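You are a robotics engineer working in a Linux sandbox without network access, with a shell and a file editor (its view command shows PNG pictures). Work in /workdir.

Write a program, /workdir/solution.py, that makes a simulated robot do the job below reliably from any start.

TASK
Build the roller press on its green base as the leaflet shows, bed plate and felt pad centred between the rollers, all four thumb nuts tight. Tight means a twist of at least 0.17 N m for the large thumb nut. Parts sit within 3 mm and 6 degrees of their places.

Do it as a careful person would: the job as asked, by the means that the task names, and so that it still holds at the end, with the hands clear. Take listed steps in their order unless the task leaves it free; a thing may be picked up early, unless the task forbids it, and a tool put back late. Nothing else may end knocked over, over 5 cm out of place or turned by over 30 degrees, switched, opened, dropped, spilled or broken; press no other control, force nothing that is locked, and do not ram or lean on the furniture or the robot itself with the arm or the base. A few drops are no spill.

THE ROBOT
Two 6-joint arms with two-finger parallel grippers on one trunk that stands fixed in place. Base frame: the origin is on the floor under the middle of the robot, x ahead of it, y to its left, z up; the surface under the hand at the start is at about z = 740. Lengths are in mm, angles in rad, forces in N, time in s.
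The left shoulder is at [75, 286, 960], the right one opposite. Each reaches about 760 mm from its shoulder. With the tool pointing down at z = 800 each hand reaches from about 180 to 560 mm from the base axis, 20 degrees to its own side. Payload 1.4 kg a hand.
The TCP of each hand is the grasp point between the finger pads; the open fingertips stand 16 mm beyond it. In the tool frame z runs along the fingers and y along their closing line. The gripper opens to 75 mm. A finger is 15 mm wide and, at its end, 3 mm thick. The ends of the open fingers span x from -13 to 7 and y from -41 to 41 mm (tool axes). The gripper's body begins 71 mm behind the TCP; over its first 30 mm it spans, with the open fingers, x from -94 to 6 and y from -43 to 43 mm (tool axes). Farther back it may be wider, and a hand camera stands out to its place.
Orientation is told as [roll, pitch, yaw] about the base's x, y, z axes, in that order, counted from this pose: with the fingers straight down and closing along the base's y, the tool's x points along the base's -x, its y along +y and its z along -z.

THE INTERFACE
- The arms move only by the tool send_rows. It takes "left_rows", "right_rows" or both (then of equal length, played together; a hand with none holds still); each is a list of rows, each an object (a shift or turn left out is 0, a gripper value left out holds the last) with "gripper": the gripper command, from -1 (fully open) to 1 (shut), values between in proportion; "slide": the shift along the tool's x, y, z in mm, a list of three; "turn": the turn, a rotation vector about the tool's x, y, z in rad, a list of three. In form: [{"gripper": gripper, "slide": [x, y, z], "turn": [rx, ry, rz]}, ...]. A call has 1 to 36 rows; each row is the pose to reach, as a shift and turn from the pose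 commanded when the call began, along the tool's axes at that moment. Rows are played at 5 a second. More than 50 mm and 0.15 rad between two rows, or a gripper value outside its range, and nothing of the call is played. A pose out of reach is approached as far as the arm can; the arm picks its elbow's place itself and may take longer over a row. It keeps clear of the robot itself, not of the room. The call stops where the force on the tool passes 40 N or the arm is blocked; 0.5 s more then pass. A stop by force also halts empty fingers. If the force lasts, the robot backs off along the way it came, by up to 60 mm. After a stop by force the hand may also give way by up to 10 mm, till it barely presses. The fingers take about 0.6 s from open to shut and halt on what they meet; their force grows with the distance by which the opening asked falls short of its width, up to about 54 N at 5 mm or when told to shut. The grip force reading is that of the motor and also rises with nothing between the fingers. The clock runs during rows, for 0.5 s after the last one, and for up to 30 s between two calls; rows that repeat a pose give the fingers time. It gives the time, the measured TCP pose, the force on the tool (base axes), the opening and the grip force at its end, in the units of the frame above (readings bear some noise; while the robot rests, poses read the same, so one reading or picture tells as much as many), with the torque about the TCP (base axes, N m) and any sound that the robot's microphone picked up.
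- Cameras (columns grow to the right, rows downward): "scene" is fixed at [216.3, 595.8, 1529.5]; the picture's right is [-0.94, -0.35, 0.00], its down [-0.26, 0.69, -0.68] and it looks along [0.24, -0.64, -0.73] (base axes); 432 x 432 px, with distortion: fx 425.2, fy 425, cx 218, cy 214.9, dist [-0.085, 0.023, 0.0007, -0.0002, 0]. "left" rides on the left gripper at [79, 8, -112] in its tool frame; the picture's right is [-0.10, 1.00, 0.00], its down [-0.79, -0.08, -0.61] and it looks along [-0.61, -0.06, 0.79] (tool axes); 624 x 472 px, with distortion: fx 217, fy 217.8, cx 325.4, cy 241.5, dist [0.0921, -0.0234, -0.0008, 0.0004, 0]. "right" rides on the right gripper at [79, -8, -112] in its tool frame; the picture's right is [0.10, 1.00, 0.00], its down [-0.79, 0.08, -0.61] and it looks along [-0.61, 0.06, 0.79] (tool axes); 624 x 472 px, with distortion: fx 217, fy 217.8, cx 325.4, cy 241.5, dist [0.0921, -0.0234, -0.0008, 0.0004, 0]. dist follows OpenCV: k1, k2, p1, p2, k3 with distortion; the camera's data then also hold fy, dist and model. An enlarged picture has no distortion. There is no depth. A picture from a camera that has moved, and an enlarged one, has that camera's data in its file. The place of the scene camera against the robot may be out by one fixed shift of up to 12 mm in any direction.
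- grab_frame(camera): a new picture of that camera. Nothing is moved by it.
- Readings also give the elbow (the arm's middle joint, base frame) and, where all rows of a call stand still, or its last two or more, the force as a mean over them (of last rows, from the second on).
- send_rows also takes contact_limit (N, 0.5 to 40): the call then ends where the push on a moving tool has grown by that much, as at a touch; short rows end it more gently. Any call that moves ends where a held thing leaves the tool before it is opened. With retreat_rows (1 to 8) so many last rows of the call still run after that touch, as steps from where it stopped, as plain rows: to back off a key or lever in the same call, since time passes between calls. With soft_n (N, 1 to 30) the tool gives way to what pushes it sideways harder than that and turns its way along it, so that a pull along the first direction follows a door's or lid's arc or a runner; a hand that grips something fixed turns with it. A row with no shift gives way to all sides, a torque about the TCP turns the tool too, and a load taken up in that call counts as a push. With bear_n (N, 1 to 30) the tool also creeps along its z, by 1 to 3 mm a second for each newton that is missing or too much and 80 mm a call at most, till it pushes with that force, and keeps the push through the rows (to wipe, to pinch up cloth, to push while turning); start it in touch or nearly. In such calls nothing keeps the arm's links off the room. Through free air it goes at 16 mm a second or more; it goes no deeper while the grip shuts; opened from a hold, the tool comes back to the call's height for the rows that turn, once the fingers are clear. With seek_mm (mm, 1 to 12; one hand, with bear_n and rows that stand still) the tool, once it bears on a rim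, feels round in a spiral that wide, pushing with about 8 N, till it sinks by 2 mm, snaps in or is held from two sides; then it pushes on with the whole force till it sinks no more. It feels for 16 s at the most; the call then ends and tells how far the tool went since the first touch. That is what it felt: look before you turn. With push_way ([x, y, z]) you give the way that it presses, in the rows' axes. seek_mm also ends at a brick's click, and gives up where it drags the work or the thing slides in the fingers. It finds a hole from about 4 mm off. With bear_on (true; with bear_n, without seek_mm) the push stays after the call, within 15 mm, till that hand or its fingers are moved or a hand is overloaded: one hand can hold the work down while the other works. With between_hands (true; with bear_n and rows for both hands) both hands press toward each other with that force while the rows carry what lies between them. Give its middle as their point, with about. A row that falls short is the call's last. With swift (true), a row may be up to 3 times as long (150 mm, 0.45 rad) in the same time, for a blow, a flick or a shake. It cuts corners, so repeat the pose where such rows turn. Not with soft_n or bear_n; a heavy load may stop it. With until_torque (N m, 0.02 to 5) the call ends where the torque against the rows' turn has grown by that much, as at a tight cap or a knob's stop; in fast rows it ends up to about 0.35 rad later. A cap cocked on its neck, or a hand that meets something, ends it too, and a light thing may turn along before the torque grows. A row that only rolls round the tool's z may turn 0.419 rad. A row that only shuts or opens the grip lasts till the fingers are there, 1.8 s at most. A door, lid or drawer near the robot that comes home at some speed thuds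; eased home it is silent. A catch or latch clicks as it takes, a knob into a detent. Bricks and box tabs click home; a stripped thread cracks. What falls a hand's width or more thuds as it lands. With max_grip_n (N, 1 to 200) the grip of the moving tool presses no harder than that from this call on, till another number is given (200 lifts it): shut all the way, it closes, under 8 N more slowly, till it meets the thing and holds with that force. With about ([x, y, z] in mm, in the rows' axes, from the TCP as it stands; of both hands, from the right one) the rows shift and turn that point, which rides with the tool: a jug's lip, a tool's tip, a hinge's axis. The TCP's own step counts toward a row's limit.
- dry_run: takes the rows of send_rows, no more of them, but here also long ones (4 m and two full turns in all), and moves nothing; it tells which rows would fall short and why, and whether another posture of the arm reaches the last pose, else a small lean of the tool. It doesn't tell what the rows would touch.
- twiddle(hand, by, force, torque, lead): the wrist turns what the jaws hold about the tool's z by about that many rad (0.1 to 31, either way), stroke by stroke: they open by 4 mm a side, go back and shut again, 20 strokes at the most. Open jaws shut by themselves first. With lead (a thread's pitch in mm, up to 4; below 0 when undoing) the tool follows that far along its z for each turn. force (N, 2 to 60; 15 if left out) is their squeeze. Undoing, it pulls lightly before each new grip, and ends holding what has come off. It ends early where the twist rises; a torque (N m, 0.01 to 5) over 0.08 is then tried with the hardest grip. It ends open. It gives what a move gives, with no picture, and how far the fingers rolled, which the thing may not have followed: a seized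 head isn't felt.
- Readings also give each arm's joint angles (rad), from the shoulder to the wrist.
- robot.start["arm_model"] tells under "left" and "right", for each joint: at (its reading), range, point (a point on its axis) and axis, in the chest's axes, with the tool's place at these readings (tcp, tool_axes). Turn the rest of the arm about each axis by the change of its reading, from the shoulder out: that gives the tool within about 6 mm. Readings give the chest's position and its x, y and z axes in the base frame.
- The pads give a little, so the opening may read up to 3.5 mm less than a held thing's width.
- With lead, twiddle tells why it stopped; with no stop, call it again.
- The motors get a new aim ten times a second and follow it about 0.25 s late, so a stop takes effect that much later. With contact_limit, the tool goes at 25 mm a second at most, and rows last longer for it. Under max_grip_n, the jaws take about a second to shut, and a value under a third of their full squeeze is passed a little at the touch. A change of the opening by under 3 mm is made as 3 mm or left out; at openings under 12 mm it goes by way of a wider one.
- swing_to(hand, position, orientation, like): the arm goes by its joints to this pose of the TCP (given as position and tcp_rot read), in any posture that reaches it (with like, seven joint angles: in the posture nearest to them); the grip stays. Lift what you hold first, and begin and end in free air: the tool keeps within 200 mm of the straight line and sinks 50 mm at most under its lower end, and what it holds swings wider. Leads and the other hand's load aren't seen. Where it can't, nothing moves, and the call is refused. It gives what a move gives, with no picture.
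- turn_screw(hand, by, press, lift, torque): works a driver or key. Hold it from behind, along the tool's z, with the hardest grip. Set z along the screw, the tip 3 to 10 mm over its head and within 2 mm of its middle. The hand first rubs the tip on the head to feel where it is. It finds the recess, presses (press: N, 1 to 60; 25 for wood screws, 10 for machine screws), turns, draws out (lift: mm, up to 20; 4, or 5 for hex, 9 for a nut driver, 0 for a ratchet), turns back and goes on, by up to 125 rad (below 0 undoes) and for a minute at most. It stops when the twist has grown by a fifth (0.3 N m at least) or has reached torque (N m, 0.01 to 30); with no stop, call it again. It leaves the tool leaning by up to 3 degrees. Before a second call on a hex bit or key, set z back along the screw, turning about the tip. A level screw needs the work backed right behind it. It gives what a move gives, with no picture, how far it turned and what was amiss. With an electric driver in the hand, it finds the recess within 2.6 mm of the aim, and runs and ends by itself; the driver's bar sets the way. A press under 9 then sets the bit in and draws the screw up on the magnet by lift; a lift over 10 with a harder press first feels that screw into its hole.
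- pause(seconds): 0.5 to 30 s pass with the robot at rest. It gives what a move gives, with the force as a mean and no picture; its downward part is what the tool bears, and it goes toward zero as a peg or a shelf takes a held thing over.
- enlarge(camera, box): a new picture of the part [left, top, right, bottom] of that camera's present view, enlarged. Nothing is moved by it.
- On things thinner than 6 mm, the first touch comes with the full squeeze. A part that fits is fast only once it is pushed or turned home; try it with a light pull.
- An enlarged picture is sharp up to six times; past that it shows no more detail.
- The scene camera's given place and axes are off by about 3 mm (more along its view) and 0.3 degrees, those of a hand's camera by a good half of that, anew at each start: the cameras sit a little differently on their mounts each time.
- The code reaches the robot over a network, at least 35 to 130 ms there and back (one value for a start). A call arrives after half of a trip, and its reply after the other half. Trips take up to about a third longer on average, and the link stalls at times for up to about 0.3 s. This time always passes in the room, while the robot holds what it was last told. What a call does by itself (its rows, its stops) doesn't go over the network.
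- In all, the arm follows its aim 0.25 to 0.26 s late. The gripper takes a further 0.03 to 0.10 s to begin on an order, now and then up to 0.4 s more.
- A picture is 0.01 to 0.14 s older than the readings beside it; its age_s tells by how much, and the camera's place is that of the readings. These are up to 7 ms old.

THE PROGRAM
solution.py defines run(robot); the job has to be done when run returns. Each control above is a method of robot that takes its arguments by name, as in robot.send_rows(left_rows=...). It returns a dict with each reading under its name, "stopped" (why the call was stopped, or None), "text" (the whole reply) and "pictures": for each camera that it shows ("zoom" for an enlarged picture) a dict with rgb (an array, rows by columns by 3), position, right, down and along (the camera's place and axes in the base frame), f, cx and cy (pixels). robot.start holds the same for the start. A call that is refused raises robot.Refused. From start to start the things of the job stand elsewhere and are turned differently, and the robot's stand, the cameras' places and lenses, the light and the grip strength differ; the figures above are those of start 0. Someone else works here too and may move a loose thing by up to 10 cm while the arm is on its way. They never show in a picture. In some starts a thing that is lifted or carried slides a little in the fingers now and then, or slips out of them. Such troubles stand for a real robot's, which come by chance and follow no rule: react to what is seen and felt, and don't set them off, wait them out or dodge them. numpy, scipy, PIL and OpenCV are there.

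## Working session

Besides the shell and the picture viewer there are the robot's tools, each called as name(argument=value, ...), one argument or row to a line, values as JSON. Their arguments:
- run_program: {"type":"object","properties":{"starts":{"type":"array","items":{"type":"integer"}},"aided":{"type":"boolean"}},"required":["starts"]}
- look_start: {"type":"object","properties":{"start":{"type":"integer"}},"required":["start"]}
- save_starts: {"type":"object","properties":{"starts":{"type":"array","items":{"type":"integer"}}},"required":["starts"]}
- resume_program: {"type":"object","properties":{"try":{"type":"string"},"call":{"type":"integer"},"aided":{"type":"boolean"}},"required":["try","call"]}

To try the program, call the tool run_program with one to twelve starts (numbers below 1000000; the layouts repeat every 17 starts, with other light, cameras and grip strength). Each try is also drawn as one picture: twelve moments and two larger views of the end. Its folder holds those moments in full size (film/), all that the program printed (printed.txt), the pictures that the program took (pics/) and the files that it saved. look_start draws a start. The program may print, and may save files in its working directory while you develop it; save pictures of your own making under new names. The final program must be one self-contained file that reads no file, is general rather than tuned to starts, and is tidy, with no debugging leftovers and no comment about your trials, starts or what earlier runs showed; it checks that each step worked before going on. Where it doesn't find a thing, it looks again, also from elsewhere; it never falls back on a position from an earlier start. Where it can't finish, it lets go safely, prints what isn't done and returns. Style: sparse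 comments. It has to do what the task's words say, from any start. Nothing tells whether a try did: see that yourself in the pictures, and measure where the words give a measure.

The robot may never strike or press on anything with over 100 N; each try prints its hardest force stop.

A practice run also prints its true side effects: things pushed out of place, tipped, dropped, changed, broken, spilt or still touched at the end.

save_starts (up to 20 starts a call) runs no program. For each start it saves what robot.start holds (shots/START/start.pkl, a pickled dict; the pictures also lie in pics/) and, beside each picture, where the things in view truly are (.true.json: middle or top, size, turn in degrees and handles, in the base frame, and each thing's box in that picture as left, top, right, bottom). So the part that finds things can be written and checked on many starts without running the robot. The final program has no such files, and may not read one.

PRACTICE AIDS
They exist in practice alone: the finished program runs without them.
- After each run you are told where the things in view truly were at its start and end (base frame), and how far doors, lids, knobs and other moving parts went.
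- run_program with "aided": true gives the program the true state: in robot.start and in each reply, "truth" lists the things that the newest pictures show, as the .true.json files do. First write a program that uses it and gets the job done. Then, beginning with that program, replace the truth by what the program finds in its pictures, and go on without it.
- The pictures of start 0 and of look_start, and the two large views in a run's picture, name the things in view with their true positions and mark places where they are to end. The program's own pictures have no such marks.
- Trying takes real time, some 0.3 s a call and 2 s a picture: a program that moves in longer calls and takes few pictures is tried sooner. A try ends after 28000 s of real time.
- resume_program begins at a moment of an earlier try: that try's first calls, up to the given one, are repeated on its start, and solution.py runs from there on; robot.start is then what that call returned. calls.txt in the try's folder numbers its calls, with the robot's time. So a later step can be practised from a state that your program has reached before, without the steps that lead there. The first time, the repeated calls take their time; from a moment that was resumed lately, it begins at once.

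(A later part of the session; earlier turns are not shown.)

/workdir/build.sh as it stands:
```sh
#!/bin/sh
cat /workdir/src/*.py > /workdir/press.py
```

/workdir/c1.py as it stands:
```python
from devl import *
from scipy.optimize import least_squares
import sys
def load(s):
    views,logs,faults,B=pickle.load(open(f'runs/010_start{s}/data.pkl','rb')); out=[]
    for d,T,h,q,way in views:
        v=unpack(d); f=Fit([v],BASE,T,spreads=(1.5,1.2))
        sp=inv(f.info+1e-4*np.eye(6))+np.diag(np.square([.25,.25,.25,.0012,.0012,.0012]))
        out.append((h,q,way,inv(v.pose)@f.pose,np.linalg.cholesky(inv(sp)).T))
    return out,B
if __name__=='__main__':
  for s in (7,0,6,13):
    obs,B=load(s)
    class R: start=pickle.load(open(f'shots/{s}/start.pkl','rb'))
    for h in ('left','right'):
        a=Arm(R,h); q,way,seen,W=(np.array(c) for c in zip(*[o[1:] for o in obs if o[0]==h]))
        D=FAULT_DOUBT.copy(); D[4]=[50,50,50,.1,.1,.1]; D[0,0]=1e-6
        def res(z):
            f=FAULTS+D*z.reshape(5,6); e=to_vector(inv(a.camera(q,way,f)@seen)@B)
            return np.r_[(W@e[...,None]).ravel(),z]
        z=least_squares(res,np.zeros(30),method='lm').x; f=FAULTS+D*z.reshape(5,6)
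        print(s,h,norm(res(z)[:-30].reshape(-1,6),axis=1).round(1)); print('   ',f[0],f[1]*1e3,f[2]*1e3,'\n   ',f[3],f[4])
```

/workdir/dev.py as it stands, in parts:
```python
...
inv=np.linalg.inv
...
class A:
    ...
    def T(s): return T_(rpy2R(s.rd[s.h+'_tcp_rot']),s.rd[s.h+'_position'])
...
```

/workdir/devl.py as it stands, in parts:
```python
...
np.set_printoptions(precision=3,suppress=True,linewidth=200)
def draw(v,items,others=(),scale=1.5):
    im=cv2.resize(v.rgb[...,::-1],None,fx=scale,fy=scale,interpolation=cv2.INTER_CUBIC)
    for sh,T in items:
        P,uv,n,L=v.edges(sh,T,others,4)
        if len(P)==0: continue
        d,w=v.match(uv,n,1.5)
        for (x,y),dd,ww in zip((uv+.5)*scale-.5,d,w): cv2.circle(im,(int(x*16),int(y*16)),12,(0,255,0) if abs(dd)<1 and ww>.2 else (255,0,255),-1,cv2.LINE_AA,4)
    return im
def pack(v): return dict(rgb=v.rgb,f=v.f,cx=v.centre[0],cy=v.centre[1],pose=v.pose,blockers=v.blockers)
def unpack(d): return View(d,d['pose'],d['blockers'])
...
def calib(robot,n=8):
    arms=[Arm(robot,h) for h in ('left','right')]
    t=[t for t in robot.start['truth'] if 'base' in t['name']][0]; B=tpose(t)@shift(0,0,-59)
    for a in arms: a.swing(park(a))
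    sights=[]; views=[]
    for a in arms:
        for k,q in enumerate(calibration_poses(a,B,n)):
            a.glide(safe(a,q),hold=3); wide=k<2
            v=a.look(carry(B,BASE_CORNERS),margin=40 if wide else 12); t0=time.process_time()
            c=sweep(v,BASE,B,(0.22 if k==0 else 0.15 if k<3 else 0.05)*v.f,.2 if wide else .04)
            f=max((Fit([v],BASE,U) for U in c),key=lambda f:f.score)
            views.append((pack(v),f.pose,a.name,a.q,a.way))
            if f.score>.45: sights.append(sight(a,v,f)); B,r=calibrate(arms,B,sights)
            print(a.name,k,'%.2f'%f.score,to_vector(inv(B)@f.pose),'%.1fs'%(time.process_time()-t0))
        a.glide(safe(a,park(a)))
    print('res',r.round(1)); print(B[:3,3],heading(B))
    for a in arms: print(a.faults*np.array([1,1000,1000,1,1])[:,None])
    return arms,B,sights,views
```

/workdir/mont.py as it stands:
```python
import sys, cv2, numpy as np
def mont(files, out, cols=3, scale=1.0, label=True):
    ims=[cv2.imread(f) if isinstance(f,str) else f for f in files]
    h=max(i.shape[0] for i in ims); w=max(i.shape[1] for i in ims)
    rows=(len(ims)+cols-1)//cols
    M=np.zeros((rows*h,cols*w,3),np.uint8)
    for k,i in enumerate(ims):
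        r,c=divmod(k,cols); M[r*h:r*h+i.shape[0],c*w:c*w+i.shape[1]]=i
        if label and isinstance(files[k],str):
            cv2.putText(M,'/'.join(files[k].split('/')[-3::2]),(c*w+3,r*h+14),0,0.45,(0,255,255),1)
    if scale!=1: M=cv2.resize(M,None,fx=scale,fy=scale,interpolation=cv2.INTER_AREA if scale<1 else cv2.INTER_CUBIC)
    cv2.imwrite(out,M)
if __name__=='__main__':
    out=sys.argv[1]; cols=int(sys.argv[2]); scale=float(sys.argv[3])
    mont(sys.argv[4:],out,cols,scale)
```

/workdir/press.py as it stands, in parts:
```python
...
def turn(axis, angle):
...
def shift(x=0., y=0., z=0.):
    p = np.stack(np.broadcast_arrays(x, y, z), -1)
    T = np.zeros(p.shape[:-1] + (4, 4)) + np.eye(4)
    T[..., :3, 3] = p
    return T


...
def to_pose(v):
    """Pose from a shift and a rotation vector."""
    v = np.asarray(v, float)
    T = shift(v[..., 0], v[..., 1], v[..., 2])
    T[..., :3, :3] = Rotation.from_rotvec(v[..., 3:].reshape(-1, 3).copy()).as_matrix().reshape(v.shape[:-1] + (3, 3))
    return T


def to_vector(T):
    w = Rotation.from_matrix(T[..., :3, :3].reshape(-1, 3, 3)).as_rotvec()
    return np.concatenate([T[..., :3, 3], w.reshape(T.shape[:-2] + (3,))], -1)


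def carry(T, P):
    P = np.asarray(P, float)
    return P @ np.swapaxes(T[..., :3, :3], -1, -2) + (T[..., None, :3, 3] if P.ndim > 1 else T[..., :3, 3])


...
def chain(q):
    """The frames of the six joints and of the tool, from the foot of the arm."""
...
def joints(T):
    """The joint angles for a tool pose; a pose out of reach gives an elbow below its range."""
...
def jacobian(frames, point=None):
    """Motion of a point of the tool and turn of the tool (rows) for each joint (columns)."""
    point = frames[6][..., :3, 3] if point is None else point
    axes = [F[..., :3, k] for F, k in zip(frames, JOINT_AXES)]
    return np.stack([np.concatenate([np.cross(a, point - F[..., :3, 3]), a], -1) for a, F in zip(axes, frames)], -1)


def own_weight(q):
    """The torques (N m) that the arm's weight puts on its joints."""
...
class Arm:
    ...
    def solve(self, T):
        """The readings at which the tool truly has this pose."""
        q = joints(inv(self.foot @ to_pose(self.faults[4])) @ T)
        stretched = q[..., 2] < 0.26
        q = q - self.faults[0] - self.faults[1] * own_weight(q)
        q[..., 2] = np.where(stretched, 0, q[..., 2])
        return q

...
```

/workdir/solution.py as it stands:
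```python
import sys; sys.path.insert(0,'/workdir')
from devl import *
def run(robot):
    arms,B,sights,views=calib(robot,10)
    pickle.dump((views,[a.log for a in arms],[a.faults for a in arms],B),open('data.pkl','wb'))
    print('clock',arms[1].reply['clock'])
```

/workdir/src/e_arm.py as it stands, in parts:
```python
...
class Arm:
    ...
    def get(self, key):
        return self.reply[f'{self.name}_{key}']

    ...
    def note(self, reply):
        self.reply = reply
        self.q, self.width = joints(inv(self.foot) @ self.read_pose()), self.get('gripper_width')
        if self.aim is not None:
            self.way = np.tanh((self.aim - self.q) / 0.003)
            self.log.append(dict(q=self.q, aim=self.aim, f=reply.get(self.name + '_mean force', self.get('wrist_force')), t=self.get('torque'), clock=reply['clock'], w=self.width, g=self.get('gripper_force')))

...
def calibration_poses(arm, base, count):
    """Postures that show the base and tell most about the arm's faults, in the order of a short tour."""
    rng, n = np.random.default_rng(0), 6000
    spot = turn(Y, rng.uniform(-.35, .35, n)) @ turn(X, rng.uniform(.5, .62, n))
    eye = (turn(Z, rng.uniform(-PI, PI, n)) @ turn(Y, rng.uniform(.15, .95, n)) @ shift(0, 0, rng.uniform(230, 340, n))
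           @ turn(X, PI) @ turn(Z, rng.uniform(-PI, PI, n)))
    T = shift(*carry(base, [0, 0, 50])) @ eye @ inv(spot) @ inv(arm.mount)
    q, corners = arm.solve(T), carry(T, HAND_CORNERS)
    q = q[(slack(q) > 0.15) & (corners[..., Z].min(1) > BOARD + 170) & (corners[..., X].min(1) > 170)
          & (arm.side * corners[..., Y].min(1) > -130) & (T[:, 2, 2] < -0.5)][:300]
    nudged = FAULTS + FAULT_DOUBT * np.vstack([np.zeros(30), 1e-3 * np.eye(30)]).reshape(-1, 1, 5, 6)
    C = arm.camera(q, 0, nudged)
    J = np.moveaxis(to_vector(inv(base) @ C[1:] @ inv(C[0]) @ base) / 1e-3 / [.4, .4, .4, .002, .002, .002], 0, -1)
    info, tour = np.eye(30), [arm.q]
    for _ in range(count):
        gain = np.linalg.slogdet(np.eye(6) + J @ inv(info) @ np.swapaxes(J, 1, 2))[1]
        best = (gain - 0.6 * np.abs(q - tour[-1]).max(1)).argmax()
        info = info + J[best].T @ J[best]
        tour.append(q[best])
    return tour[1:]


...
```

```bash
cd /workdir; cat > c3.py <<'E'
from c1 import *
for s,h,B in ((6,'right',(455,140)),(6,'left',(455,140)),(7,'right',(505,190))):
    obs,_=load(s); B=shift(*B,749)@turn(Z,-PI/2)
    class R: start=pickle.load(open(f'shots/{s}/start.pkl','rb'))
    a=Arm(R,h); q,way,seen,W=(np.array(c) for c in zip(*[o[1:] for o in obs if o[0]==h]))
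    qt=joints(inv(a.foot)@B@inv(seen)@inv(a.mount)); print(s,h)
    for x,y,w,g in zip(q,qt,way,own_weight(q)): print(x.round(2),((y-x)*1000).round(0),w.round(0),g.round(1))
views=pickle.load(open('runs/010_start6/data.pkl','rb'))[0]
from mont import mont
mont([draw(unpack(d),[(BASE,T)],scale=1) for d,T,*_ in views[11:20]],'tmp/a.png',3,0.8)
E
python3 c3.py
```

```text
6 right
[ 0.75  0.52  1.35  0.56 -0.08  0.05] [-34.  59. -87. 108. -25. -36.] [ 1.  1. -1. -1. -1.  1.] [ 0.  10.1  6.1  1.   0.  -0. ]
[ 1.16  0.6   1.04  1.19  0.25 -1.75] [-40.  35. -37.  73. -23. -43.] [ 1.  1. -1.  1.  1. -1.] [ 0.  10.1  5.5  0.5 -0.2  0. ]
[ 0.6   0.09  2.12  0.15 -0.69 -1.62] [-33.  50. -45.  90. -33. -43.] [-1. -1.  1. -1. -1.  1.] [0.  6.5 5.8 1.1 0.2 0. ]
[ 0.33  0.94  0.82  1.07 -0.75  1.32] [ -14.  100. -177.  165.  -13.  -28.] [-1.  1. -1.  1. -1.  1.] [ 0.  12.1  5.5  0.4  0.4 -0. ]
[1.15 0.69 0.89 1.22 0.78 1.03] [-42.  48. -67.  66. -24. -58.] [ 1.  1.  1. -1.  1. -1.] [ 0.  10.6  5.4  0.5 -0.3  0. ]
[ 0.79  0.13  2.14 -0.13  0.02  1.03] [-39.  46. -46.  81. -40. -40.] [-1. -1.  1. -1. -1.  1.] [ 0.   7.   5.9  1.4  0.  -0. ]
[ 0.45  0.61  1.1   1.34 -0.32  1.62] [ -23.   88. -140.  129.  -12.  -33.] [-1.  1. -1.  1. -1.  1.] [ 0.   9.9  5.2  0.2  0.2 -0. ]
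[ 0.4   0.93  0.61  1.14 -0.58  1.18] [ -13.  133. -243.  199.  -16.  -24.] [-1.  1.  1. -1. -1. -1.] [ 0.  12.1  5.5  0.7  0.3 -0. ]
[ 0.4   0.93  0.61  1.14 -0.58  1.18] [ -13.  135. -247.  202.  -16.  -24.] [-1.  1.  1. -1. -1. -1.] [ 0.  12.1  5.5  0.7  0.3 -0. ]
[1.06 0.86 0.64 1.2  0.15 0.19] [ -38.  112. -188.  154.  -25.  -40.] [ 1. -1.  1. -0.  1. -1.] [ 0.  11.6  5.5  0.6 -0.1  0. ]
6 left
[-0.13  0.49  1.34  0.99  0.21  0.22] [ 21.  73. -97. 106.  33. -28.] [-1.  1. -1. -1.  1.  1.] [ 0.   9.4  5.5  0.5 -0.1  0. ]
[-0.45 -0.52  2.52  0.36 -0.33 -1.65] [ 58.  79. -22.   8.  66.  11.] [-1. -1.  1. -1. -1. -1.] [0.  2.1 6.1 1.1 0.1 0. ]
[-0.94  0.65  1.14  1.27 -0.79 -0.78] [ 49.  49. -43.  51.  40.   9.] [-1.  1. -1.  1. -1.  1.] [ 0.  10.1  5.1  0.1  0.3 -0. ]
[ 0.4   0.2   1.98  0.63  0.8  -1.07] [ -7.  53. -58.  50.  33. -65.] [ 1. -1.  1. -1.  1. -1.] [ 0.   6.8  5.2  0.4 -0.4  0. ]
[-0.96  0.28  1.73  1.22 -0.43  1.48] [ 61.  39. -20.  49.  27.   7.] [-1.  1. -1.  1. -1.  1.] [ 0.   7.1  4.8 -0.1  0.3  0. ]
[-0.6  -0.47  2.35  0.42 -0.08  1.2 ] [ 50.  65. -13.  35.  57.   6.] [ 1. -1.  1. -1.  1. -1.] [ 0.   2.5  6.3  1.2  0.1 -0. ]
[ 0.01 -0.01  1.83  1.26  0.64  1.68] [ 12.  53. -37.  52.  32. -35.] [ 1.  1. -1.  1.  1.  1.] [ 0.   5.1  5.2  0.1 -0.3 -0. ]
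[-0.42  0.48  1.33  1.2   0.39  1.87] [ 34.  64. -76.  97.  24. -17.] [-1.  1. -1.  0. -1.  1.] [ 0.   9.1  5.3  0.2 -0.1 -0. ]
[-0.42  0.48  1.33  1.2   0.39  1.87] [ 34.  64. -76.  97.  24. -17.] [-1.  1. -1.  0. -1.  1.] [ 0.   9.1  5.3  0.2 -0.1 -0. ]
[-1.03  0.15  1.89  0.64 -0.74  0.76] [60. 38. -2. 23. 53. 25.] [-1. -1.  1. -1. -1. -1.] [ 0.   6.8  5.6  0.6  0.3 -0. ]
7 right
[ 0.73  0.48  1.59  0.14 -0.12  0.89] [  3. -31.  33. -29.  -5.   4.] [ 0.  1. -1. -1. -1.  1.] [ 0.  10.   6.2  1.3  0.1 -0. ]
[ 1.21  0.6   1.45  0.26  0.54 -1.31] [ 14.  -9.  27. -39.  -2.  17.] [ 1.  1. -1.  1.  1. -1.] [ 0.  10.7  6.   1.1 -0.2  0. ]
[ 0.59  0.85  0.66  1.32 -0.73 -1.32] [   8.  -80.  134. -102.   -6.   24.] [-1.  1. -1.  1. -1.  0.] [ 0.  11.4  5.3  0.5  0.3  0. ]
[ 0.6   0.41  1.72  0.23 -0.72 -1.59] [  4. -40.  47. -42.  -5.  11.] [ 1. -1.  1. -1.  1. -1.] [0.  9.2 5.9 1.1 0.2 0. ]
[ 1.03  0.91  0.61  0.87  0.48 -0.4 ] [ 10. -33.  67. -56.  -7.  14.] [ 1.  1. -1.  1.  1.  1.] [ 0.  12.3  5.9  1.  -0.2  0. ]
[0.69 0.74 0.85 1.19 0.09 1.39] [  5. -34.  55. -51. -13.  14.] [-1. -1.  1.  1. -1.  1.] [ 0.  11.   5.5  0.6  0.  -0. ]
[ 0.55  1.01  0.53  1.2  -0.23  1.89] [ -5. -62. 123. -89. -21.   3.] [-1.  1. -1. -1. -1.  1.] [ 0.  12.4  5.5  0.6  0.2 -0. ]
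[ 0.55  1.01  0.53  1.2  -0.23  1.89] [ -5. -61. 120. -87. -21.   3.] [-1.  1. -1. -1. -1.  1.] [ 0.  12.4  5.5  0.6  0.2 -0. ]
[0.96 0.58 1.29 0.56 0.46 1.64] [  6. -22.  29. -28. -14.  12.] [-0. -1.  1. -1.  1. -1.] [ 0.  10.6  6.1  1.1 -0.1 -0. ]
[ 0.54  0.43  1.74  0.09 -0.38  1.08] [ -1. -35.  37. -31. -14.   2.] [-1. -1.  0. -1. -1. -1.] [ 0.   9.4  6.   1.2  0.2 -0. ]
```

View /workdir/tmp/a.png

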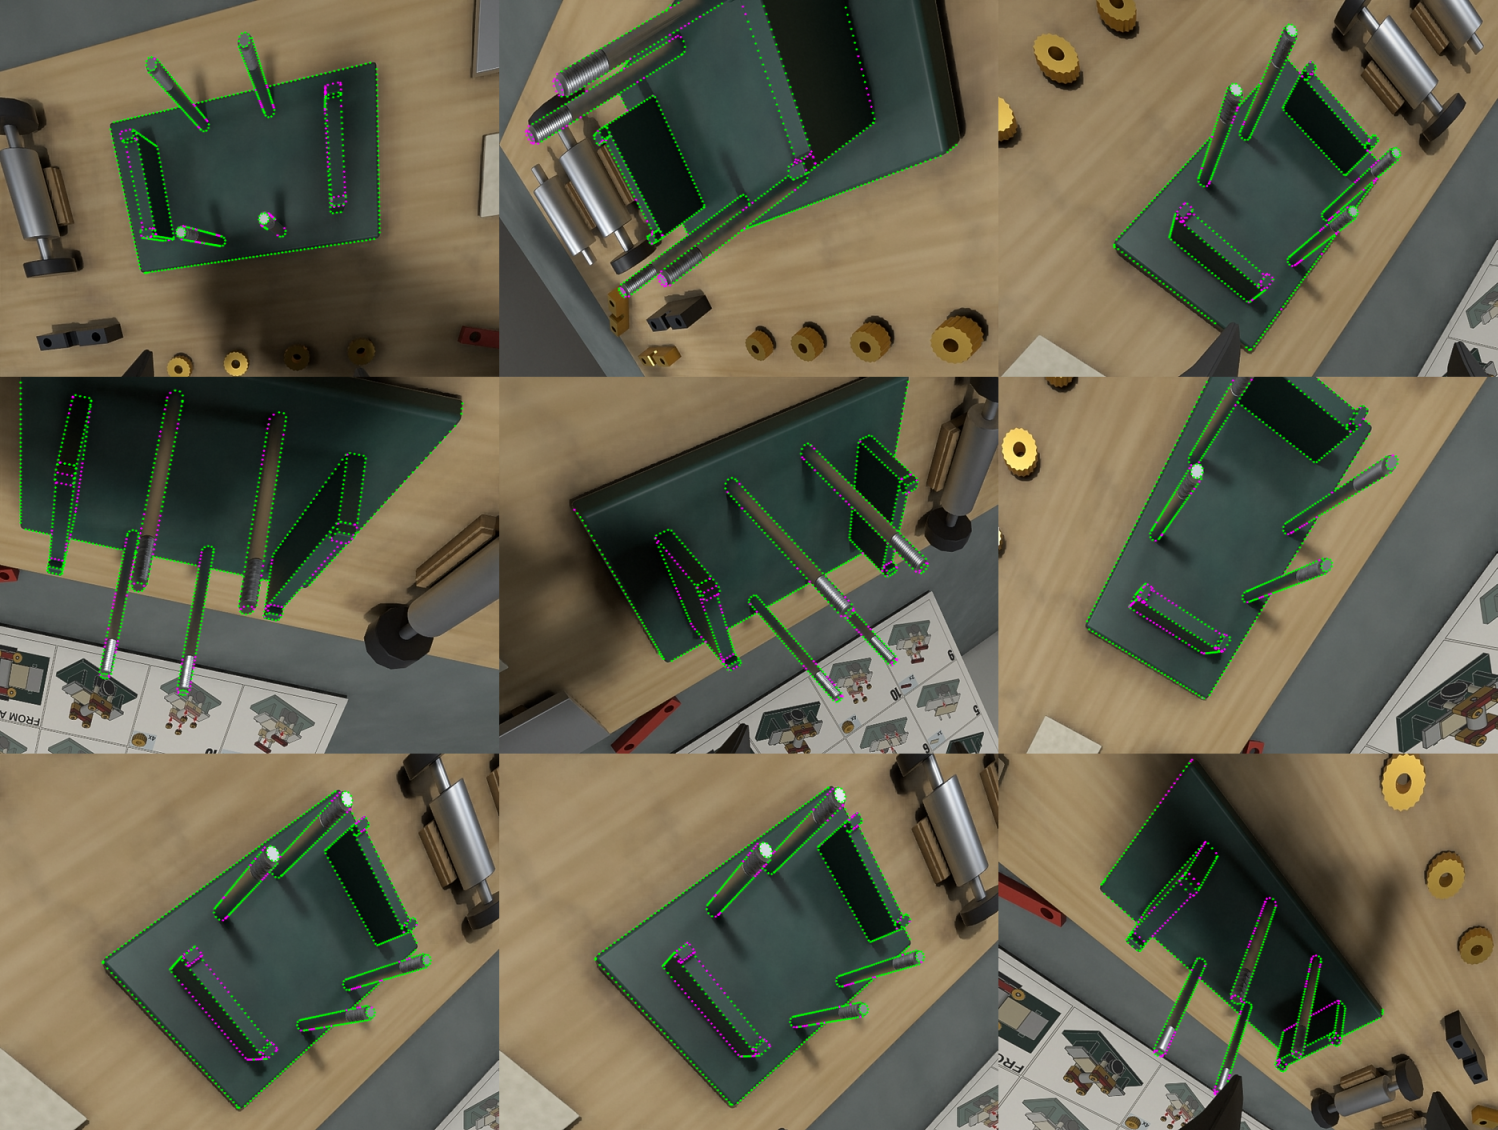

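```bash
cd /workdir; cat > c3.py <<'E'
from c1 import *
for s,h,B in ((6,'right',(455,140)),(6,'left',(455,140)),(7,'right',(505,190)),(0,'right',(555,-10))):
    obs,_=load(s); B=shift(*B,749)@turn(Z,-PI/2)
    class R: start=pickle.load(open(f'shots/{s}/start.pkl','rb'))
    a=Arm(R,h); q,way,seen,W=(np.array(c) for c in zip(*[o[1:] for o in obs if o[0]==h]))
    Tt=B@inv(seen)@inv(a.mount); Tr=a.foot@chain(q)[6]; print(s,h)
    for x,t,r in zip(q,Tt,Tr):
        w=to_vector(t@inv(r))[3:]; P=turn(Z,-x[0])[:3,:3]; Wt,Wr=carry(t,[-44,0,-166.35]),carry(r,[-44,0,-166.35])
        print(x.round(2),'tcp',(t[:3,3]-r[:3,3]).round(1),'wrist',(Wt-Wr).round(1),'rot',(w*1000).round(0),'plane',(P@w*1000).round(0))
E
python3 c3.py
```

```text
6 right
[ 0.75  0.52  1.35  0.56 -0.08  0.05] tcp [  7.6 -13.4  -9.8] wrist [16.9 -5.4 -4.6] rot [-53.  55.  10.] plane [-1. 77. 10.]
[ 1.16  0.6   1.04  1.19  0.25 -1.75] tcp [ 10.8 -14.5 -11.1] wrist [17.  -5.2 -6.2] rot [-69.  43.   7.] plane [12. 81.  7.]
[ 0.6   0.09  2.12  0.15 -0.69 -1.62] tcp [  4.2  -8.2 -14. ] wrist [12.2 -4.9 -7.1] rot [-35.  56.  14.] plane [ 3. 66. 14.]
[ 0.33  0.94  0.82  1.07 -0.75  1.32] tcp [ 0.9 -6.3 -4.4] wrist [ 8.4 -4.7 -4.5] rot [-15.  68.   9.] plane [ 8. 69.  9.]
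[1.15 0.69 0.89 1.22 0.78 1.03] tcp [ 13.  -14.3  -7.6] wrist [19.7 -3.8 -4.8] rot [-75.  47.   5.] plane [12. 87.  5.]
[ 0.79  0.13  2.14 -0.13  0.02  1.03] tcp [  7.8 -10.  -17. ] wrist [15.5 -3.8 -6.7] rot [-63.  52.  17.] plane [-8. 81. 17.]
[ 0.45  0.61  1.1   1.34 -0.32  1.62] tcp [ 4.2 -7.6 -1.2] wrist [14.3 -4.6 -1.5] rot [-20.  65.   9.] plane [10. 67.  9.]
[ 0.4   0.93  0.61  1.14 -0.58  1.18] tcp [-3.3 -7.3 -7.5] wrist [ 6.4 -4.4 -5.9] rot [-24.  73.  12.] plane [ 7. 76. 12.]
[ 0.4   0.93  0.61  1.14 -0.58  1.18] tcp [-3.3 -7.3 -7.5] wrist [ 6.5 -4.4 -5.9] rot [-24.  73.  12.] plane [ 7. 77. 12.]
[1.06 0.86 0.64 1.2  0.15 0.19] tcp [ 11.  -15.4  -9.9] wrist [19.3 -4.1 -7.7] rot [-68.  48.   9.] plane [ 9. 83.  9.]
6 left
[-0.13  0.49  1.34  0.99  0.21  0.22] tcp [-2.6  2.8 -4.5] wrist [11.8  7.6 -5.1] rot [-29.  92.  38.] plane [-41.  87.  38.]
[-0.45 -0.52  2.52  0.36 -0.33 -1.65] tcp [  5.8   4.9 -15.9] wrist [15.4  5.5 -7.5] rot [-10.  80.   6.] plane [-44.  67.   6.]
[-0.94  0.65  1.14  1.27 -0.79 -0.78] tcp [  7.6  14.5 -12.1] wrist [20.6  8.4 -9.9] rot [26. 70. 41.] plane [-41.  62.  41.]
[ 0.4   0.2   1.98  0.63  0.8  -1.07] tcp [ 8.4 -3.3  3.2] wrist [10.9  1.9 -2.9] rot [-77.  68.  25.] plane [-45.  93.  25.]
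[-0.96  0.28  1.73  1.22 -0.43  1.48] tcp [ 5.4 18.8 -8.9] wrist [18.6  9.1 -7.2] rot [40. 65. 57.] plane [-30.  70.  57.]
[-0.6  -0.47  2.35  0.42 -0.08  1.2 ] tcp [  2.4   6.3 -21.3] wrist [ 13.9   3.6 -10.3] rot [17. 92.  5.] plane [-38.  86.   5.]
[ 0.01 -0.01  1.83  1.26  0.64  1.68] tcp [-2.5 -1.5 -3.1] wrist [ 8.9  3.6 -4.5] rot [-34.  89.  39.] plane [-34.  89.  39.]
[-0.42  0.48  1.33  1.2   0.39  1.87] tcp [-0.9 12.2 -7.8] wrist [13.2  9.4 -6. ] rot [13. 94. 47.] plane [-27.  91.  47.]
[-0.42  0.48  1.33  1.2   0.39  1.87] tcp [-0.9 12.2 -7.9] wrist [13.2  9.4 -6. ] rot [13. 94. 47.] plane [-27.  91.  47.]
[-1.03  0.15  1.89  0.64 -0.74  0.76] tcp [  9.9  15.  -19. ] wrist [ 19.3   7.9 -12.5] rot [42. 75. 21.] plane [-43.  74.  21.]
7 right
[ 0.73  0.48  1.59  0.14 -0.12  0.89] tcp [-4.4 -0.3  8.4] wrist [-5.7 -3.1  5. ] rot [ 22. -16.   5.] plane [  6. -27.   5.]
[ 1.21  0.6   1.45  0.26  0.54 -1.31] tcp [-7.2  4.1 -1. ] wrist [-6.9  0.3 -1.9] rot [32.  1.  6.] plane [ 12. -29.   6.]
[ 0.59  0.85  0.66  1.32 -0.73 -1.32] tcp [-4.8  3.   5.4] wrist [-8.4 -1.2  3.3] rot [ 27. -20.  -7.] plane [ 12. -32.  -7.]
[ 0.6   0.41  1.72  0.23 -0.72 -1.59] tcp [-6.2 -0.9  8. ] wrist [-7.8 -3.5  4.1] rot [ 24. -17.   2.] plane [ 10. -28.   2.]
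[ 1.03  0.91  0.61  0.87  0.48 -0.4 ] tcp [-5.2  5.7  0.2] wrist [-5.5  1.  -0.5] rot [31. -3.  5.] plane [ 14. -28.   5.]
[0.69 0.74 0.85 1.19 0.09 1.39] tcp [-2.2  4.9  3.8] wrist [-4.3 -0.4  1.6] rot [ 33. -13.  -3.] plane [ 17. -31.  -3.]
[ 0.55  1.01  0.53  1.2  -0.23  1.89] tcp [-0.1  0.3  3.2] wrist [-1.7 -4.  -0.5] rot [ 32. -13.   1.] plane [ 20. -28.   1.]
[ 0.55  1.01  0.53  1.2  -0.23  1.89] tcp [-0.1  0.3  3.2] wrist [-1.7 -3.9 -0.4] rot [ 31. -13.   1.] plane [ 20. -27.   1.]
[0.96 0.58 1.29 0.56 0.46 1.64] tcp [-4.9  3.   4.5] wrist [-4.4 -1.5  2.1] rot [31. -0.  7.] plane [ 18. -26.   7.]
[ 0.54  0.43  1.74  0.09 -0.38  1.08] tcp [-5.3 -1.4  8.5] wrist [-6.1 -4.1  4.8] rot [ 23. -19.   9.] plane [ 10. -28.   9.]
0 right
[ 0.36  0.53  1.38  0.53 -0.2  -0.01] tcp [-0.6 -1.1  3.6] wrist [-3.5  3.1  3.9] rot [-17. -10. -27.] plane [-20.  -3. -27.]
[ 1.    0.95  0.69  1.28  0.44 -1.61] tcp [-4.   4.2  2.7] wrist [-8.   6.9 -1.7] rot [ -9. -36. -15.] plane [-35. -12. -15.]
[ 0.49  0.    2.07  0.23 -0.39 -1.66] tcp [-4.4  2.1  3.6] wrist [-7.2  6.6  4.3] rot [-17.  -7. -25.] plane [-18.   2. -25.]
[ 0.05  0.57  1.34  0.95 -0.56  1.52] tcp [-2.3 -0.  -2.4] wrist [-4.1  3.7  1.2] rot [-30.  -5. -10.] plane [-30.  -3. -10.]
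[0.66 0.72 0.76 1.1  0.38 1.44] tcp [-2.9  0.6  3.6] wrist [-7.2  3.5  1.8] rot [ -8. -25. -20.] plane [-22. -15. -20.]
[0.84 0.63 1.01 1.21 0.68 1.5 ] tcp [-2.2  1.7  3.3] wrist [-7.7  4.1 -0. ] rot [-10. -38. -11.] plane [-35. -18. -11.]
[0.68 0.17 2.05 0.08 0.55 1.62] tcp [-4.8 -0.   3.9] wrist [-7.6  2.5  1.4] rot [ -4. -21. -16.] plane [-16. -14. -16.]
[0.68 0.17 2.05 0.08 0.55 1.62] tcp [-4.8 -0.   4. ] wrist [-7.7  2.5  1.4] rot [ -4. -21. -16.] plane [-17. -14. -16.]
[ 0.05  0.35  1.76  0.32 -0.74  0.66] tcp [ 0.1  0.2 -0.1] wrist [-2.4  2.8  2.3] rot [-17.   2. -20.] plane [-17.   3. -20.]
[ 0.05  0.35  1.76  0.32 -0.74  0.66] tcp [-0.   0.2 -0. ] wrist [-2.5  2.7  2.3] rot [-17.   2. -20.] plane [-17.   2. -20.]
```

```bash
cd /workdir; python3 t4.py 2>&1 | grep -A5 "+sag+backlash"; cat > c2.py <<'E'
from c1 import *
def model(a,q,way,x):
    g=own_weight(q); t=q+x[0]+x[1]*g+x[2]*way; T=a.foot@to_pose(x[4])
    for i in range(6): T=T@turn(JOINT_AXES[i],t[:,i])@to_pose(x[5+i])@LINKS[i]
    return T@to_pose(x[3])@a.mount
for s,h in ((6,'right'),(6,'left'),(7,'right')):
    obs,B=load(s); B=shift(*{6:(455,140),7:(505,190)}[s],749)@turn(Z,-PI/2)
    class R: start=pickle.load(open(f'shots/{s}/start.pkl','rb'))
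    a=Arm(R,h); q,way,seen,W=(np.array(c) for c in zip(*[o[1:] for o in obs if o[0]==h]))
    for k in (4,5,6,7,8,9,10):
        D=np.zeros((11,6)); D[:5]=FAULT_DOUBT; D[4]=[30,30,30,.03,.03,0]; D[k]=[20,20,20,.03,.03,.03]; M=np.zeros((11,6)); M[:5]=FAULTS; I=np.flatnonzero(D)
        def par(z): x=M.copy(); x.flat[I]+=z*D.flat[I]; return x
        def res(z): return np.r_[(W@to_vector(inv(model(a,q,way,par(z))@seen)@B)[...,None]).ravel(),z]
        z=least_squares(res,np.zeros(len(I)),method='lm').x; r=res(z)
        print(s,h,k,'cost %.0f'%(r@r),par(z)[k].ravel(),par(z)[4][:5],par(z)[0])
E
python3 c2.py
```

```text
11 left +sag+backlash rms mm [0.203 0.166 0.199] deg [0.052 0.059 0.043]
   off [-0.023  0.002  0.001 -0.008 -0.038  0.106] 
   sag [ 0.     0.804  0.905  3.028 15.303 -0.335] 
   bl [-3.173 -0.982 -0.437 -0.375 -1.575 -1.268] 
   cam [-1.301 -1.761 -0.986 -0.003  0.001 -0.001] 
   world [ 5.8    8.898 -2.31   0.001 -0.011 -0.016]
--
5 left +sag+backlash rms mm [0.294 0.551 0.171] deg [0.05  0.08  0.088]
   off [-0.024  0.004  0.014 -0.04  -0.059 -0.075] 
   sag [ 0.     0.575 -0.961  4.312  7.392  1.327] 
   bl [-1.373 -0.515 -0.17  -0.411 -0.093 -0.928] 
   cam [-1.735 -0.239 -1.627 -0.004 -0.003  0.003] 
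   world [ 3.349  6.163 -2.635  0.005 -0.014 -0.007]
--
5 right +sag+backlash rms mm [0.232 0.202 0.167] deg [0.049 0.06  0.035]
   off [-0.01   0.006 -0.003 -0.01   0.025  0.017] 
   sag [ 0.     0.479  0.665  4.052  8.651 -0.446] 
   bl [-3.04  -1.431 -0.692 -0.709 -1.641 -1.044] 
   cam [ 1.896 -0.113 -0.831 -0.001  0.002 -0.001] 
   world [ 3.767  0.37  -2.747  0.001 -0.011  0.017]
6 right 4 cost 1280 [ 21.434  -1.975 -14.888  -0.006  -0.015   0.001] [ 21.434  -1.975 -14.888  -0.006  -0.015] [ 0.006 -0.013 -0.023  0.098 -0.018  0.005]
6 right 5 cost 461 [-14.149  -9.103  -6.026  -0.001   0.002   0.   ] [ 24.152  14.044 -13.057  -0.002  -0.023] [ 0.002  0.005 -0.056  0.112 -0.027  0.002]
6 right 6 cost 272 [-1.648 -7.235 -9.096 -0.009 -0.002 -0.009] [16.87   8.867 -0.204  0.003 -0.017] [-0.007 -0.009 -0.005  0.071 -0.035 -0.006]
6 right 7 cost 445 [-14.544 -11.661  -5.08    0.009   0.004   0.004] [ 16.039   8.104 -20.523  -0.004  -0.017] [ 0.011 -0.031  0.017  0.052 -0.021 -0.   ]
6 right 8 cost 474 [  0.34  -12.953 -13.039  -0.003   0.025   0.004] [ 15.683   9.591 -29.254   0.006  -0.024] [ 0.003  0.005 -0.048  0.101 -0.019 -0.004]
6 right 9 cost 1073 [ 7.324 -4.703 -3.346 -0.006  0.004  0.002] [20.596  0.061 -1.512 -0.003 -0.032] [ 0.007  0.026  0.002  0.067 -0.024  0.008]
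6 right 10 cost 1269 [-2.359 -1.962 -5.624  0.001  0.001  0.001] [ 21.79   -1.565 -15.747  -0.006  -0.015] [ 0.007 -0.016 -0.021  0.1   -0.018  0.005]
6 left 4 cost 86 [18.21   1.426 -6.48   0.01  -0.017  0.003] [18.21   1.426 -6.48   0.01  -0.017] [ 0.014  0.002 -0.005  0.082  0.047 -0.033]
6 left 5 cost 77 [-0.386  0.327 -2.11  -0.003  0.001  0.003] [18.006  1.005 -4.423  0.011 -0.017] [ 0.013  0.003 -0.008  0.083  0.045 -0.033]
6 left 6 cost 69 [ 0.405  0.448 -0.618 -0.003  0.    -0.   ] [17.702  0.883 -3.966  0.01  -0.017] [ 0.017  0.001  0.     0.075  0.044 -0.032]
6 left 7 cost 63 [-8.75   0.934 -2.775  0.004  0.006 -0.001] [17.865  0.935 -5.966  0.011 -0.016] [ 0.02   0.003  0.024  0.045  0.045 -0.032]
6 left 8 cost 68 [-0.888 -0.18  -0.78   0.01   0.017  0.004] [17.581  1.827 -7.182  0.012 -0.015] [ 0.02  -0.    -0.008  0.067  0.039 -0.035]
6 left 9 cost 72 [ 0.133  0.493  0.077  0.01  -0.003 -0.007] [18.081  1.295 -6.269  0.012 -0.014] [ 0.017 -0.    -0.004  0.083  0.038 -0.026]
6 left 10 cost 85 [ 0.137 -1.19   0.451  0.003  0.003 -0.006] [18.19   1.425 -6.465  0.01  -0.017] [ 0.017  0.002 -0.005  0.082  0.047 -0.026]
7 right 4 cost 90 [-8.734  0.01   0.63  -0.003 -0.01  -0.002] [-8.734  0.01   0.63  -0.003 -0.01 ] [-0.008 -0.015  0.003 -0.043 -0.027  0.005]
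7 right 5 cost 83 [ 2.273  1.445  0.003 -0.004 -0.004 -0.002] [-9.41  -2.049 -0.08  -0.003 -0.01 ] [-0.01  -0.017  0.005 -0.041 -0.031  0.006]
7 right 6 cost 56 [-0.569  2.413  6.181 -0.002 -0.003 -0.   ] [-10.234  -3.469  -7.841  -0.005  -0.01 ] [-0.015 -0.01  -0.009 -0.024 -0.032  0.004]
7 right 7 cost 80 [ 4.636  0.925  1.658  0.003 -0.004 -0.001] [-9.269 -2.376  2.918 -0.003 -0.01 ] [-0.008 -0.01  -0.015 -0.026 -0.029  0.006]
7 right 8 cost 64 [-2.541  2.821  1.565 -0.007 -0.007 -0.005] [-8.192 -1.426 -3.895 -0.005 -0.011] [-0.015 -0.035  0.    -0.028 -0.025  0.008]
7 right 9 cost 74 [-3.968  0.881 -2.281 -0.006  0.     0.001] [-8.356 -0.181 -8.263 -0.003 -0.01 ] [-0.011 -0.03   0.002 -0.026 -0.022  0.004]
7 right 10 cost 87 [-2.82   1.479 -2.216  0.002  0.001  0.001] [-8.489  0.216  0.128 -0.003 -0.01 ] [-0.01  -0.016  0.003 -0.042 -0.027  0.004]
```

```bash
cd /workdir; cat > c2.py <<'E'
from c1 import *
def model(a,q,way,x):
    q=joints(to_pose(x[5])@chain(q)[6]@to_pose(x[6]))
    g=own_weight(q); t=q+x[0]+x[1]*g+x[2]*way
    return a.foot@to_pose(x[4])@chain(t)[6]@to_pose(x[3])@a.mount
for s,h in ((6,'right'),(6,'left'),(7,'right'),(0,'right'),(13,'left')):
    obs,B=load(s); B={6:shift(455,140,749)@turn(Z,-PI/2),7:shift(505,190,749)@turn(Z,-PI/2),0:shift(555,-10,749)@turn(Z,-PI/2),13:shift(492,133,749)@turn(Z,np.radians(111))}[s]
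    class R: start=pickle.load(open(f'shots/{s}/start.pkl','rb'))
    a=Arm(R,h); q,way,seen,W=(np.array(c) for c in zip(*[o[1:] for o in obs if o[0]==h]))
    for k in (5,6):
        D=np.zeros((7,6)); D[:5]=FAULT_DOUBT; D[4]=[30,30,30,.03,.03,0]; D[k]=[20,20,20,.0,.0,.0]; M=np.zeros((7,6)); M[:5]=FAULTS; I=np.flatnonzero(D)
        def par(z): x=M.copy(); x.flat[I]+=z*D.flat[I]; return x
        def res(z): return np.r_[(W@to_vector(inv(model(a,q,way,par(z))@seen)@B)[...,None]).ravel(),z]
        z=least_squares(res,np.zeros(len(I)),method='lm').x; r=res(z)
        print(s,h,k,'cost %.0f'%(r@r),par(z)[k][:3],par(z)[4][:5],par(z)[0])
logs=pickle.load(open('runs/010_start6/data.pkl','rb'))[1]
for l in logs[1]: print(l['q'].round(2),((l['aim']-l['q'])*1000).round(0),l['f'],l['t'])
E
python3 c2.py
```

```text
6 right 5 cost 756 [-48.596  72.259 -77.33 ] [ 69.897 -67.588  61.653   0.008  -0.021] [-0.    -0.063  0.006  0.081 -0.034  0.004]
6 right 6 cost 697 [-0.691 17.124  6.209] [17.987 -4.155 -1.991  0.001 -0.017] [ 0.002  0.013 -0.005  0.069 -0.02  -0.005]
6 left 5 cost 77 [13.536 -0.818 -7.052] [ 4.446  1.837  1.047  0.01  -0.019] [ 0.018  0.004 -0.007  0.081  0.047 -0.032]
6 left 6 cost 72 [-0.451 -3.719  3.367] [17.92   1.467 -7.054  0.011 -0.017] [ 0.017  0.    -0.009  0.085  0.048 -0.032]
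7 right 5 cost 86 [2.828 3.759 3.46 ] [-11.794  -3.829  -2.634  -0.003  -0.01 ] [-0.011 -0.014  0.002 -0.042 -0.027  0.005]
7 right 6 cost 87 [ 1.487  1.427 -2.361] [-8.43   0.316 -0.054 -0.003 -0.01 ] [-0.01  -0.017  0.005 -0.042 -0.027  0.005]
0 right 5 cost 46 [-5.024 11.212  4.535] [  2.496 -12.38   -2.805   0.001  -0.017] [ 0.013  0.013 -0.003 -0.013  0.032  0.02 ]
0 right 6 cost 46 [-1.31  -0.502 -1.926] [-2.661 -0.987  1.259  0.001 -0.02 ] [ 0.013  0.014 -0.003 -0.014  0.031  0.021]
13 left 5 cost 18 [11.529 -1.005  0.895] [-3.476  2.635 -2.135  0.007 -0.014] [ 0.005  0.006  0.002  0.031  0.017 -0.014]
13 left 6 cost 17 [ 0.827 -0.757 -2.552] [ 8.229  1.712 -1.346  0.007 -0.012] [ 0.005  0.005  0.003  0.031  0.017 -0.014]
[-0.59 -0.17  1.84  1.18 -0.01 -0.06] [ -2.  -8.   8. -17. -16. -27.] [3.1, -0.5, 2.1] [-0.04, 0.05, -0.07]
[ 0.75  0.52  1.35  0.56 -0.08  0.05] [  4.  20. -15. -13.  -8.   5.] [-4.35, -4.12, -1.54] [-0.05, -0.01, 0.01]
[ 1.16  0.6   1.04  1.18  0.24 -1.75] [  7.  18. -11.   6.  13. -12.] [-2.01, -6.73, -2.45] [0.08, 0.04, -0.02]
[ 0.6   0.09  2.13  0.14 -0.7  -1.62] [ -6. -22.   8.  -7. -11.   9.] [3.48, 2.65, 0.19] [-0.05, -0.02, -0.06]
[ 0.33  0.94  0.81  1.08 -0.75  1.31] [ -9.  34. -28.  18. -21.   5.] [-7.76, -1.22, -0.84] [-0.09, -0.1, 0.0]
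[1.15 0.69 0.89 1.22 0.78 1.03] [  6.  16.  11.  -2.  20. -12.] [0.25, 0.06, 1.56] [0.07, 0.06, 0.04]
[ 0.79  0.13  2.14 -0.13  0.02  1.03] [ -8. -24.  14. -17. -10.  12.] [2.61, 4.01, 0.05] [-0.1, 0.0, -0.01]
[ 0.45  0.61  1.09  1.34 -0.32  1.62] [ -7.  22. -15.   7. -18.  10.] [-6.8, -2.36, -2.63] [-0.05, -0.07, 0.05]
[ 0.4   0.93  0.6   1.15 -0.58  1.18] [ -6.   9.  15. -24. -16.  -5.] [-7.76, -2.41, -2.23] [-0.08, 0.05, -0.05]
[ 0.4   0.93  0.6   1.15 -0.58  1.18] [ -6.   9.  15. -24. -16.  -5.] [-8.84, -2.79, -2.56] [-0.07, 0.03, -0.1]
[1.06 0.86 0.64 1.2  0.15 0.19] [  3. -33.  12.  -0.  10. -14.] [4.24, 7.28, 2.42] [0.05, 0.06, 0.0]
[-0.57 -0.15  1.82  1.11  0.02 -0.06] [ -8. -17.  17.  -9. -10. -10.] [3.31, -0.59, 2.21] [0.0, 0.01, -0.02]
```

```bash
cd /workdir; cat > c2.py <<'E'
from c1 import *
def model(a,q,way,x,mode):
    g=own_weight(q); t=q+x[0]+x[1]*g+x[2]*way; lam=abs(x[6,0]); L=x[6,1]
    u=t
    for it in range(1 if mode=='read' else 6):
        J=jacobian(chain(q if mode=='read' else u))*np.r_[1,1,1,L,L,L][:,None]
        d=(np.swapaxes(J,1,2)@np.linalg.solve(J@np.swapaxes(J,1,2)+lam**2*np.eye(6),(x[5]*np.r_[1,1,1,L,L,L])[:,None]))[...,0]
        u=t+d if it==0 else 0.5*u+0.5*(t+d)
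    return a.foot@to_pose(x[4])@chain(u)[6]@to_pose(x[3])@a.mount
for s,h in ((6,'right'),(6,'left'),(7,'right'),(0,'right'),(13,'left')):
    obs,B=load(s); B={6:shift(455,140,749)@turn(Z,-PI/2),7:shift(505,190,749)@turn(Z,-PI/2),0:shift(555,-10,749)@turn(Z,-PI/2),13:shift(492,133,749)@turn(Z,np.radians(111))}[s]
    class R: start=pickle.load(open(f'shots/{s}/start.pkl','rb'))
    a=Arm(R,h); q,way,seen,W=(np.array(c) for c in zip(*[o[1:] for o in obs if o[0]==h]))
    for mode in ('read','true'):
        D=np.zeros((7,6)); D[:5]=FAULT_DOUBT; D[4]=[3,3,3,.02,.02,0]; D[5]=[20,20,20,.02,.02,.02]; D[6,:2]=[15,200]; M=np.zeros((7,6)); M[:5]=FAULTS; M[6,:2]=[20,300]; I=np.flatnonzero(D)
        def par(z): x=M.copy(); x.flat[I]+=z*D.flat[I]; return x
        def res(z): return np.r_[(W@to_vector(inv(model(a,q,way,par(z),mode)@seen)@B)[...,None]).ravel(),z]
        z=least_squares(res,np.zeros(len(I)),method='lm').x; r=res(z)
        print(s,h,mode,'cost %.0f'%(r@r),par(z)[5],par(z)[6,:2],par(z)[4][:5],par(z)[0])
E
python3 c2.py
```

```text
6 right read cost 164 [ 36.036  -5.435 -18.858   0.002   0.02   -0.001] [-22.908 679.598] [-10.768   6.473   7.836  -0.01   -0.036] [ 0.002 -0.017  0.008  0.073 -0.021 -0.004]
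6 right true cost 214 [ 29.336 -14.274 -16.525   0.003   0.028  -0.01 ] [ -43.955 1018.333] [-3.993  9.109  2.179 -0.004 -0.037] [ 0.008 -0.015 -0.001  0.071 -0.019 -0.006]
6 left read cost 75 [16.518 -0.014 -5.064 -0.002  0.002 -0.001] [ 18.57  373.726] [ 1.362  0.531 -0.773  0.012 -0.021] [ 0.019  0.006 -0.008  0.081  0.047 -0.031]
6 left true cost 75 [15.762  4.415 -7.095 -0.002  0.006 -0.002] [ 32.698 458.045] [ 2.488 -3.206 -0.137  0.01  -0.022] [ 0.019  0.    -0.003  0.078  0.046 -0.032]
7 right read cost 72 [-10.822  -2.358   3.381  -0.008  -0.013  -0.004] [ 27.473 630.457] [ 0.067 -1.105  0.013  0.002 -0.002] [-0.01   0.003 -0.009 -0.037 -0.033  0.005]
7 right true cost 70 [-11.931  -4.576   3.059  -0.006  -0.012  -0.004] [ 10.586 414.069] [ 1.738  1.395  0.228  0.001 -0.002] [-0.01   0.001 -0.008 -0.036 -0.032  0.005]
0 right read cost 37 [-1.691 -3.103  1.309  0.005  0.012  0.007] [27.056 83.948] [-2.988  1.882 -1.118 -0.002 -0.026] [ 0.012  0.021 -0.007 -0.018  0.036  0.021]
0 right true cost 38 [-1.832 -2.798  1.183  0.005  0.012  0.007] [26.397 82.395] [-2.821  1.74  -1.059 -0.001 -0.026] [ 0.012  0.021 -0.006 -0.018  0.035  0.021]
13 left read cost 16 [ 7.587  1.533 -2.808  0.002  0.005 -0.001] [ 19.136 325.313] [ 0.226 -0.257 -0.117  0.005 -0.018] [ 0.006  0.005 -0.001  0.031  0.017 -0.014]
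13 left true cost 16 [ 7.575  1.434 -3.078  0.003  0.005 -0.002] [ 19.23  323.754] [ 0.195 -0.047 -0.058  0.004 -0.017] [ 0.006  0.004 -0.     0.03   0.017 -0.014]
```

```bash
cd /workdir; python3 - <<'E'
import re
s=open('src/e_arm.py').read()
s=s.replace("clock=reply['clock'],","clock=reply['clock'], j=self.get('joint angles'), chest=reply.get('chest position'), el=self.get('elbow'),")
s=s.replace("        tour.append(q[best])\n","        tour.append(q[best])\n        q, J = np.delete(q, best, 0), np.delete(J, best, 0)\n")
open('src/e_arm.py','w').write(s)
s=open('devl.py').read()
s=s.replace("(0.22 if k==0 else 0.15 if k<3 else 0.05)*v.f","(0.22 if k==0 else 0.15 if k<3 else 0.07)*v.f").replace("views.append((pack(v),f.pose,a.name,a.q,a.way))","views.append((pack(v),f.pose,a.name,a.q,a.way,a.log[-1]))")
s=s.replace("            print(a.name,k,","            log(a.name,k,").replace("print('res',r","log('res',r").replace("print(B[:3,3]","log(B[:3,3]").replace("for a in arms: print(","for a in arms: log(")
s=s.replace("def draw(","def log(*a):\n    with open('log.txt','a') as f: print(*a,file=f)\ndef draw(")
open('devl.py','w').write(s)
E
./build.sh; sed -i 's/calib(robot,10)/calib(robot,36)/' solution.py
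```

```text
(no output)
```

run_program(
  starts=[6],
  aided=true,
)

```text
start 6: the program ran to its end; ended at 233 s after 148 calls; force stops 0; side effects: none; picture: runs/011_start6/film.png
truly, at the start (base frame, mm): green press base middle [455.0, 140.0, 808.0], turned -90.0 degrees; black saddle middle [217.0, 198.0, 747.0], turned 92.0 degrees; brass saddle middle [295.0, 430.0, 759.0], turned -90.0 degrees; red bar middle [302.0, -67.0, 754.0], turned -104.0 degrees; black saddle middle [347.0, 320.0, 765.0], turned -90.0 degrees; brass saddle middle [358.0, 467.0, 759.0], turned 127.0 degrees; red bar middle [590.0, -6.0, 745.0], turned -69.0 degrees; drive roller middle [470.0, 326.0, 773.0], turned -90.0 degrees; press bed plate middle [520.0, -125.0, 761.0], turned -90.0 degrees; hard felt pad middle [428.0, -100.0, 759.0], turned -90.0 degrees; plain steel roller middle [470.0, 419.0, 773.0], turned -90.0 degrees; white spacer middle [272.0, -280.0, 747.0], turned -174.0 degrees; white spacer middle [378.0, -188.0, 761.0], turned -152.0 degrees; white spacer middle [316.0, -207.0, 761.0], turned 6.0 degrees; white spacer middle [341.0, -112.0, 761.0], turned -124.0 degrees; large thumb nut middle [305.0, 227.0, 756.0], turned -90.0 degrees
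truly, at the end (base frame, mm): green press base middle [455.0, 140.0, 808.0], turned -90.0 degrees; black saddle middle [217.0, 198.0, 747.0], turned 92.0 degrees; brass saddle middle [295.0, 430.0, 759.0], turned -90.0 degrees; red bar middle [302.0, -67.0, 754.0], turned -104.0 degrees; black saddle middle [347.0, 320.0, 765.0], turned -90.0 degrees; brass saddle middle [358.0, 467.0, 759.0], turned 127.0 degrees; red bar middle [590.0, -6.0, 745.0], turned -69.0 degrees; drive roller middle [470.0, 326.0, 773.0], turned -90.0 degrees; press bed plate middle [520.0, -125.0, 761.0], turned -90.0 degrees; hard felt pad middle [428.0, -100.0, 759.0], turned -90.0 degrees; plain steel roller middle [470.0, 419.0, 773.0], turned -90.0 degrees; white spacer middle [272.0, -280.0, 747.0], turned -174.0 degrees; white spacer middle [378.0, -188.0, 761.0], turned -152.0 degrees; white spacer middle [316.0, -207.0, 761.0], turned 6.0 degrees; white spacer middle [341.0, -112.0, 761.0], turned -124.0 degrees; large thumb nut middle [305.0, 227.0, 756.0], turned -90.0 degrees
clock 232.8
```

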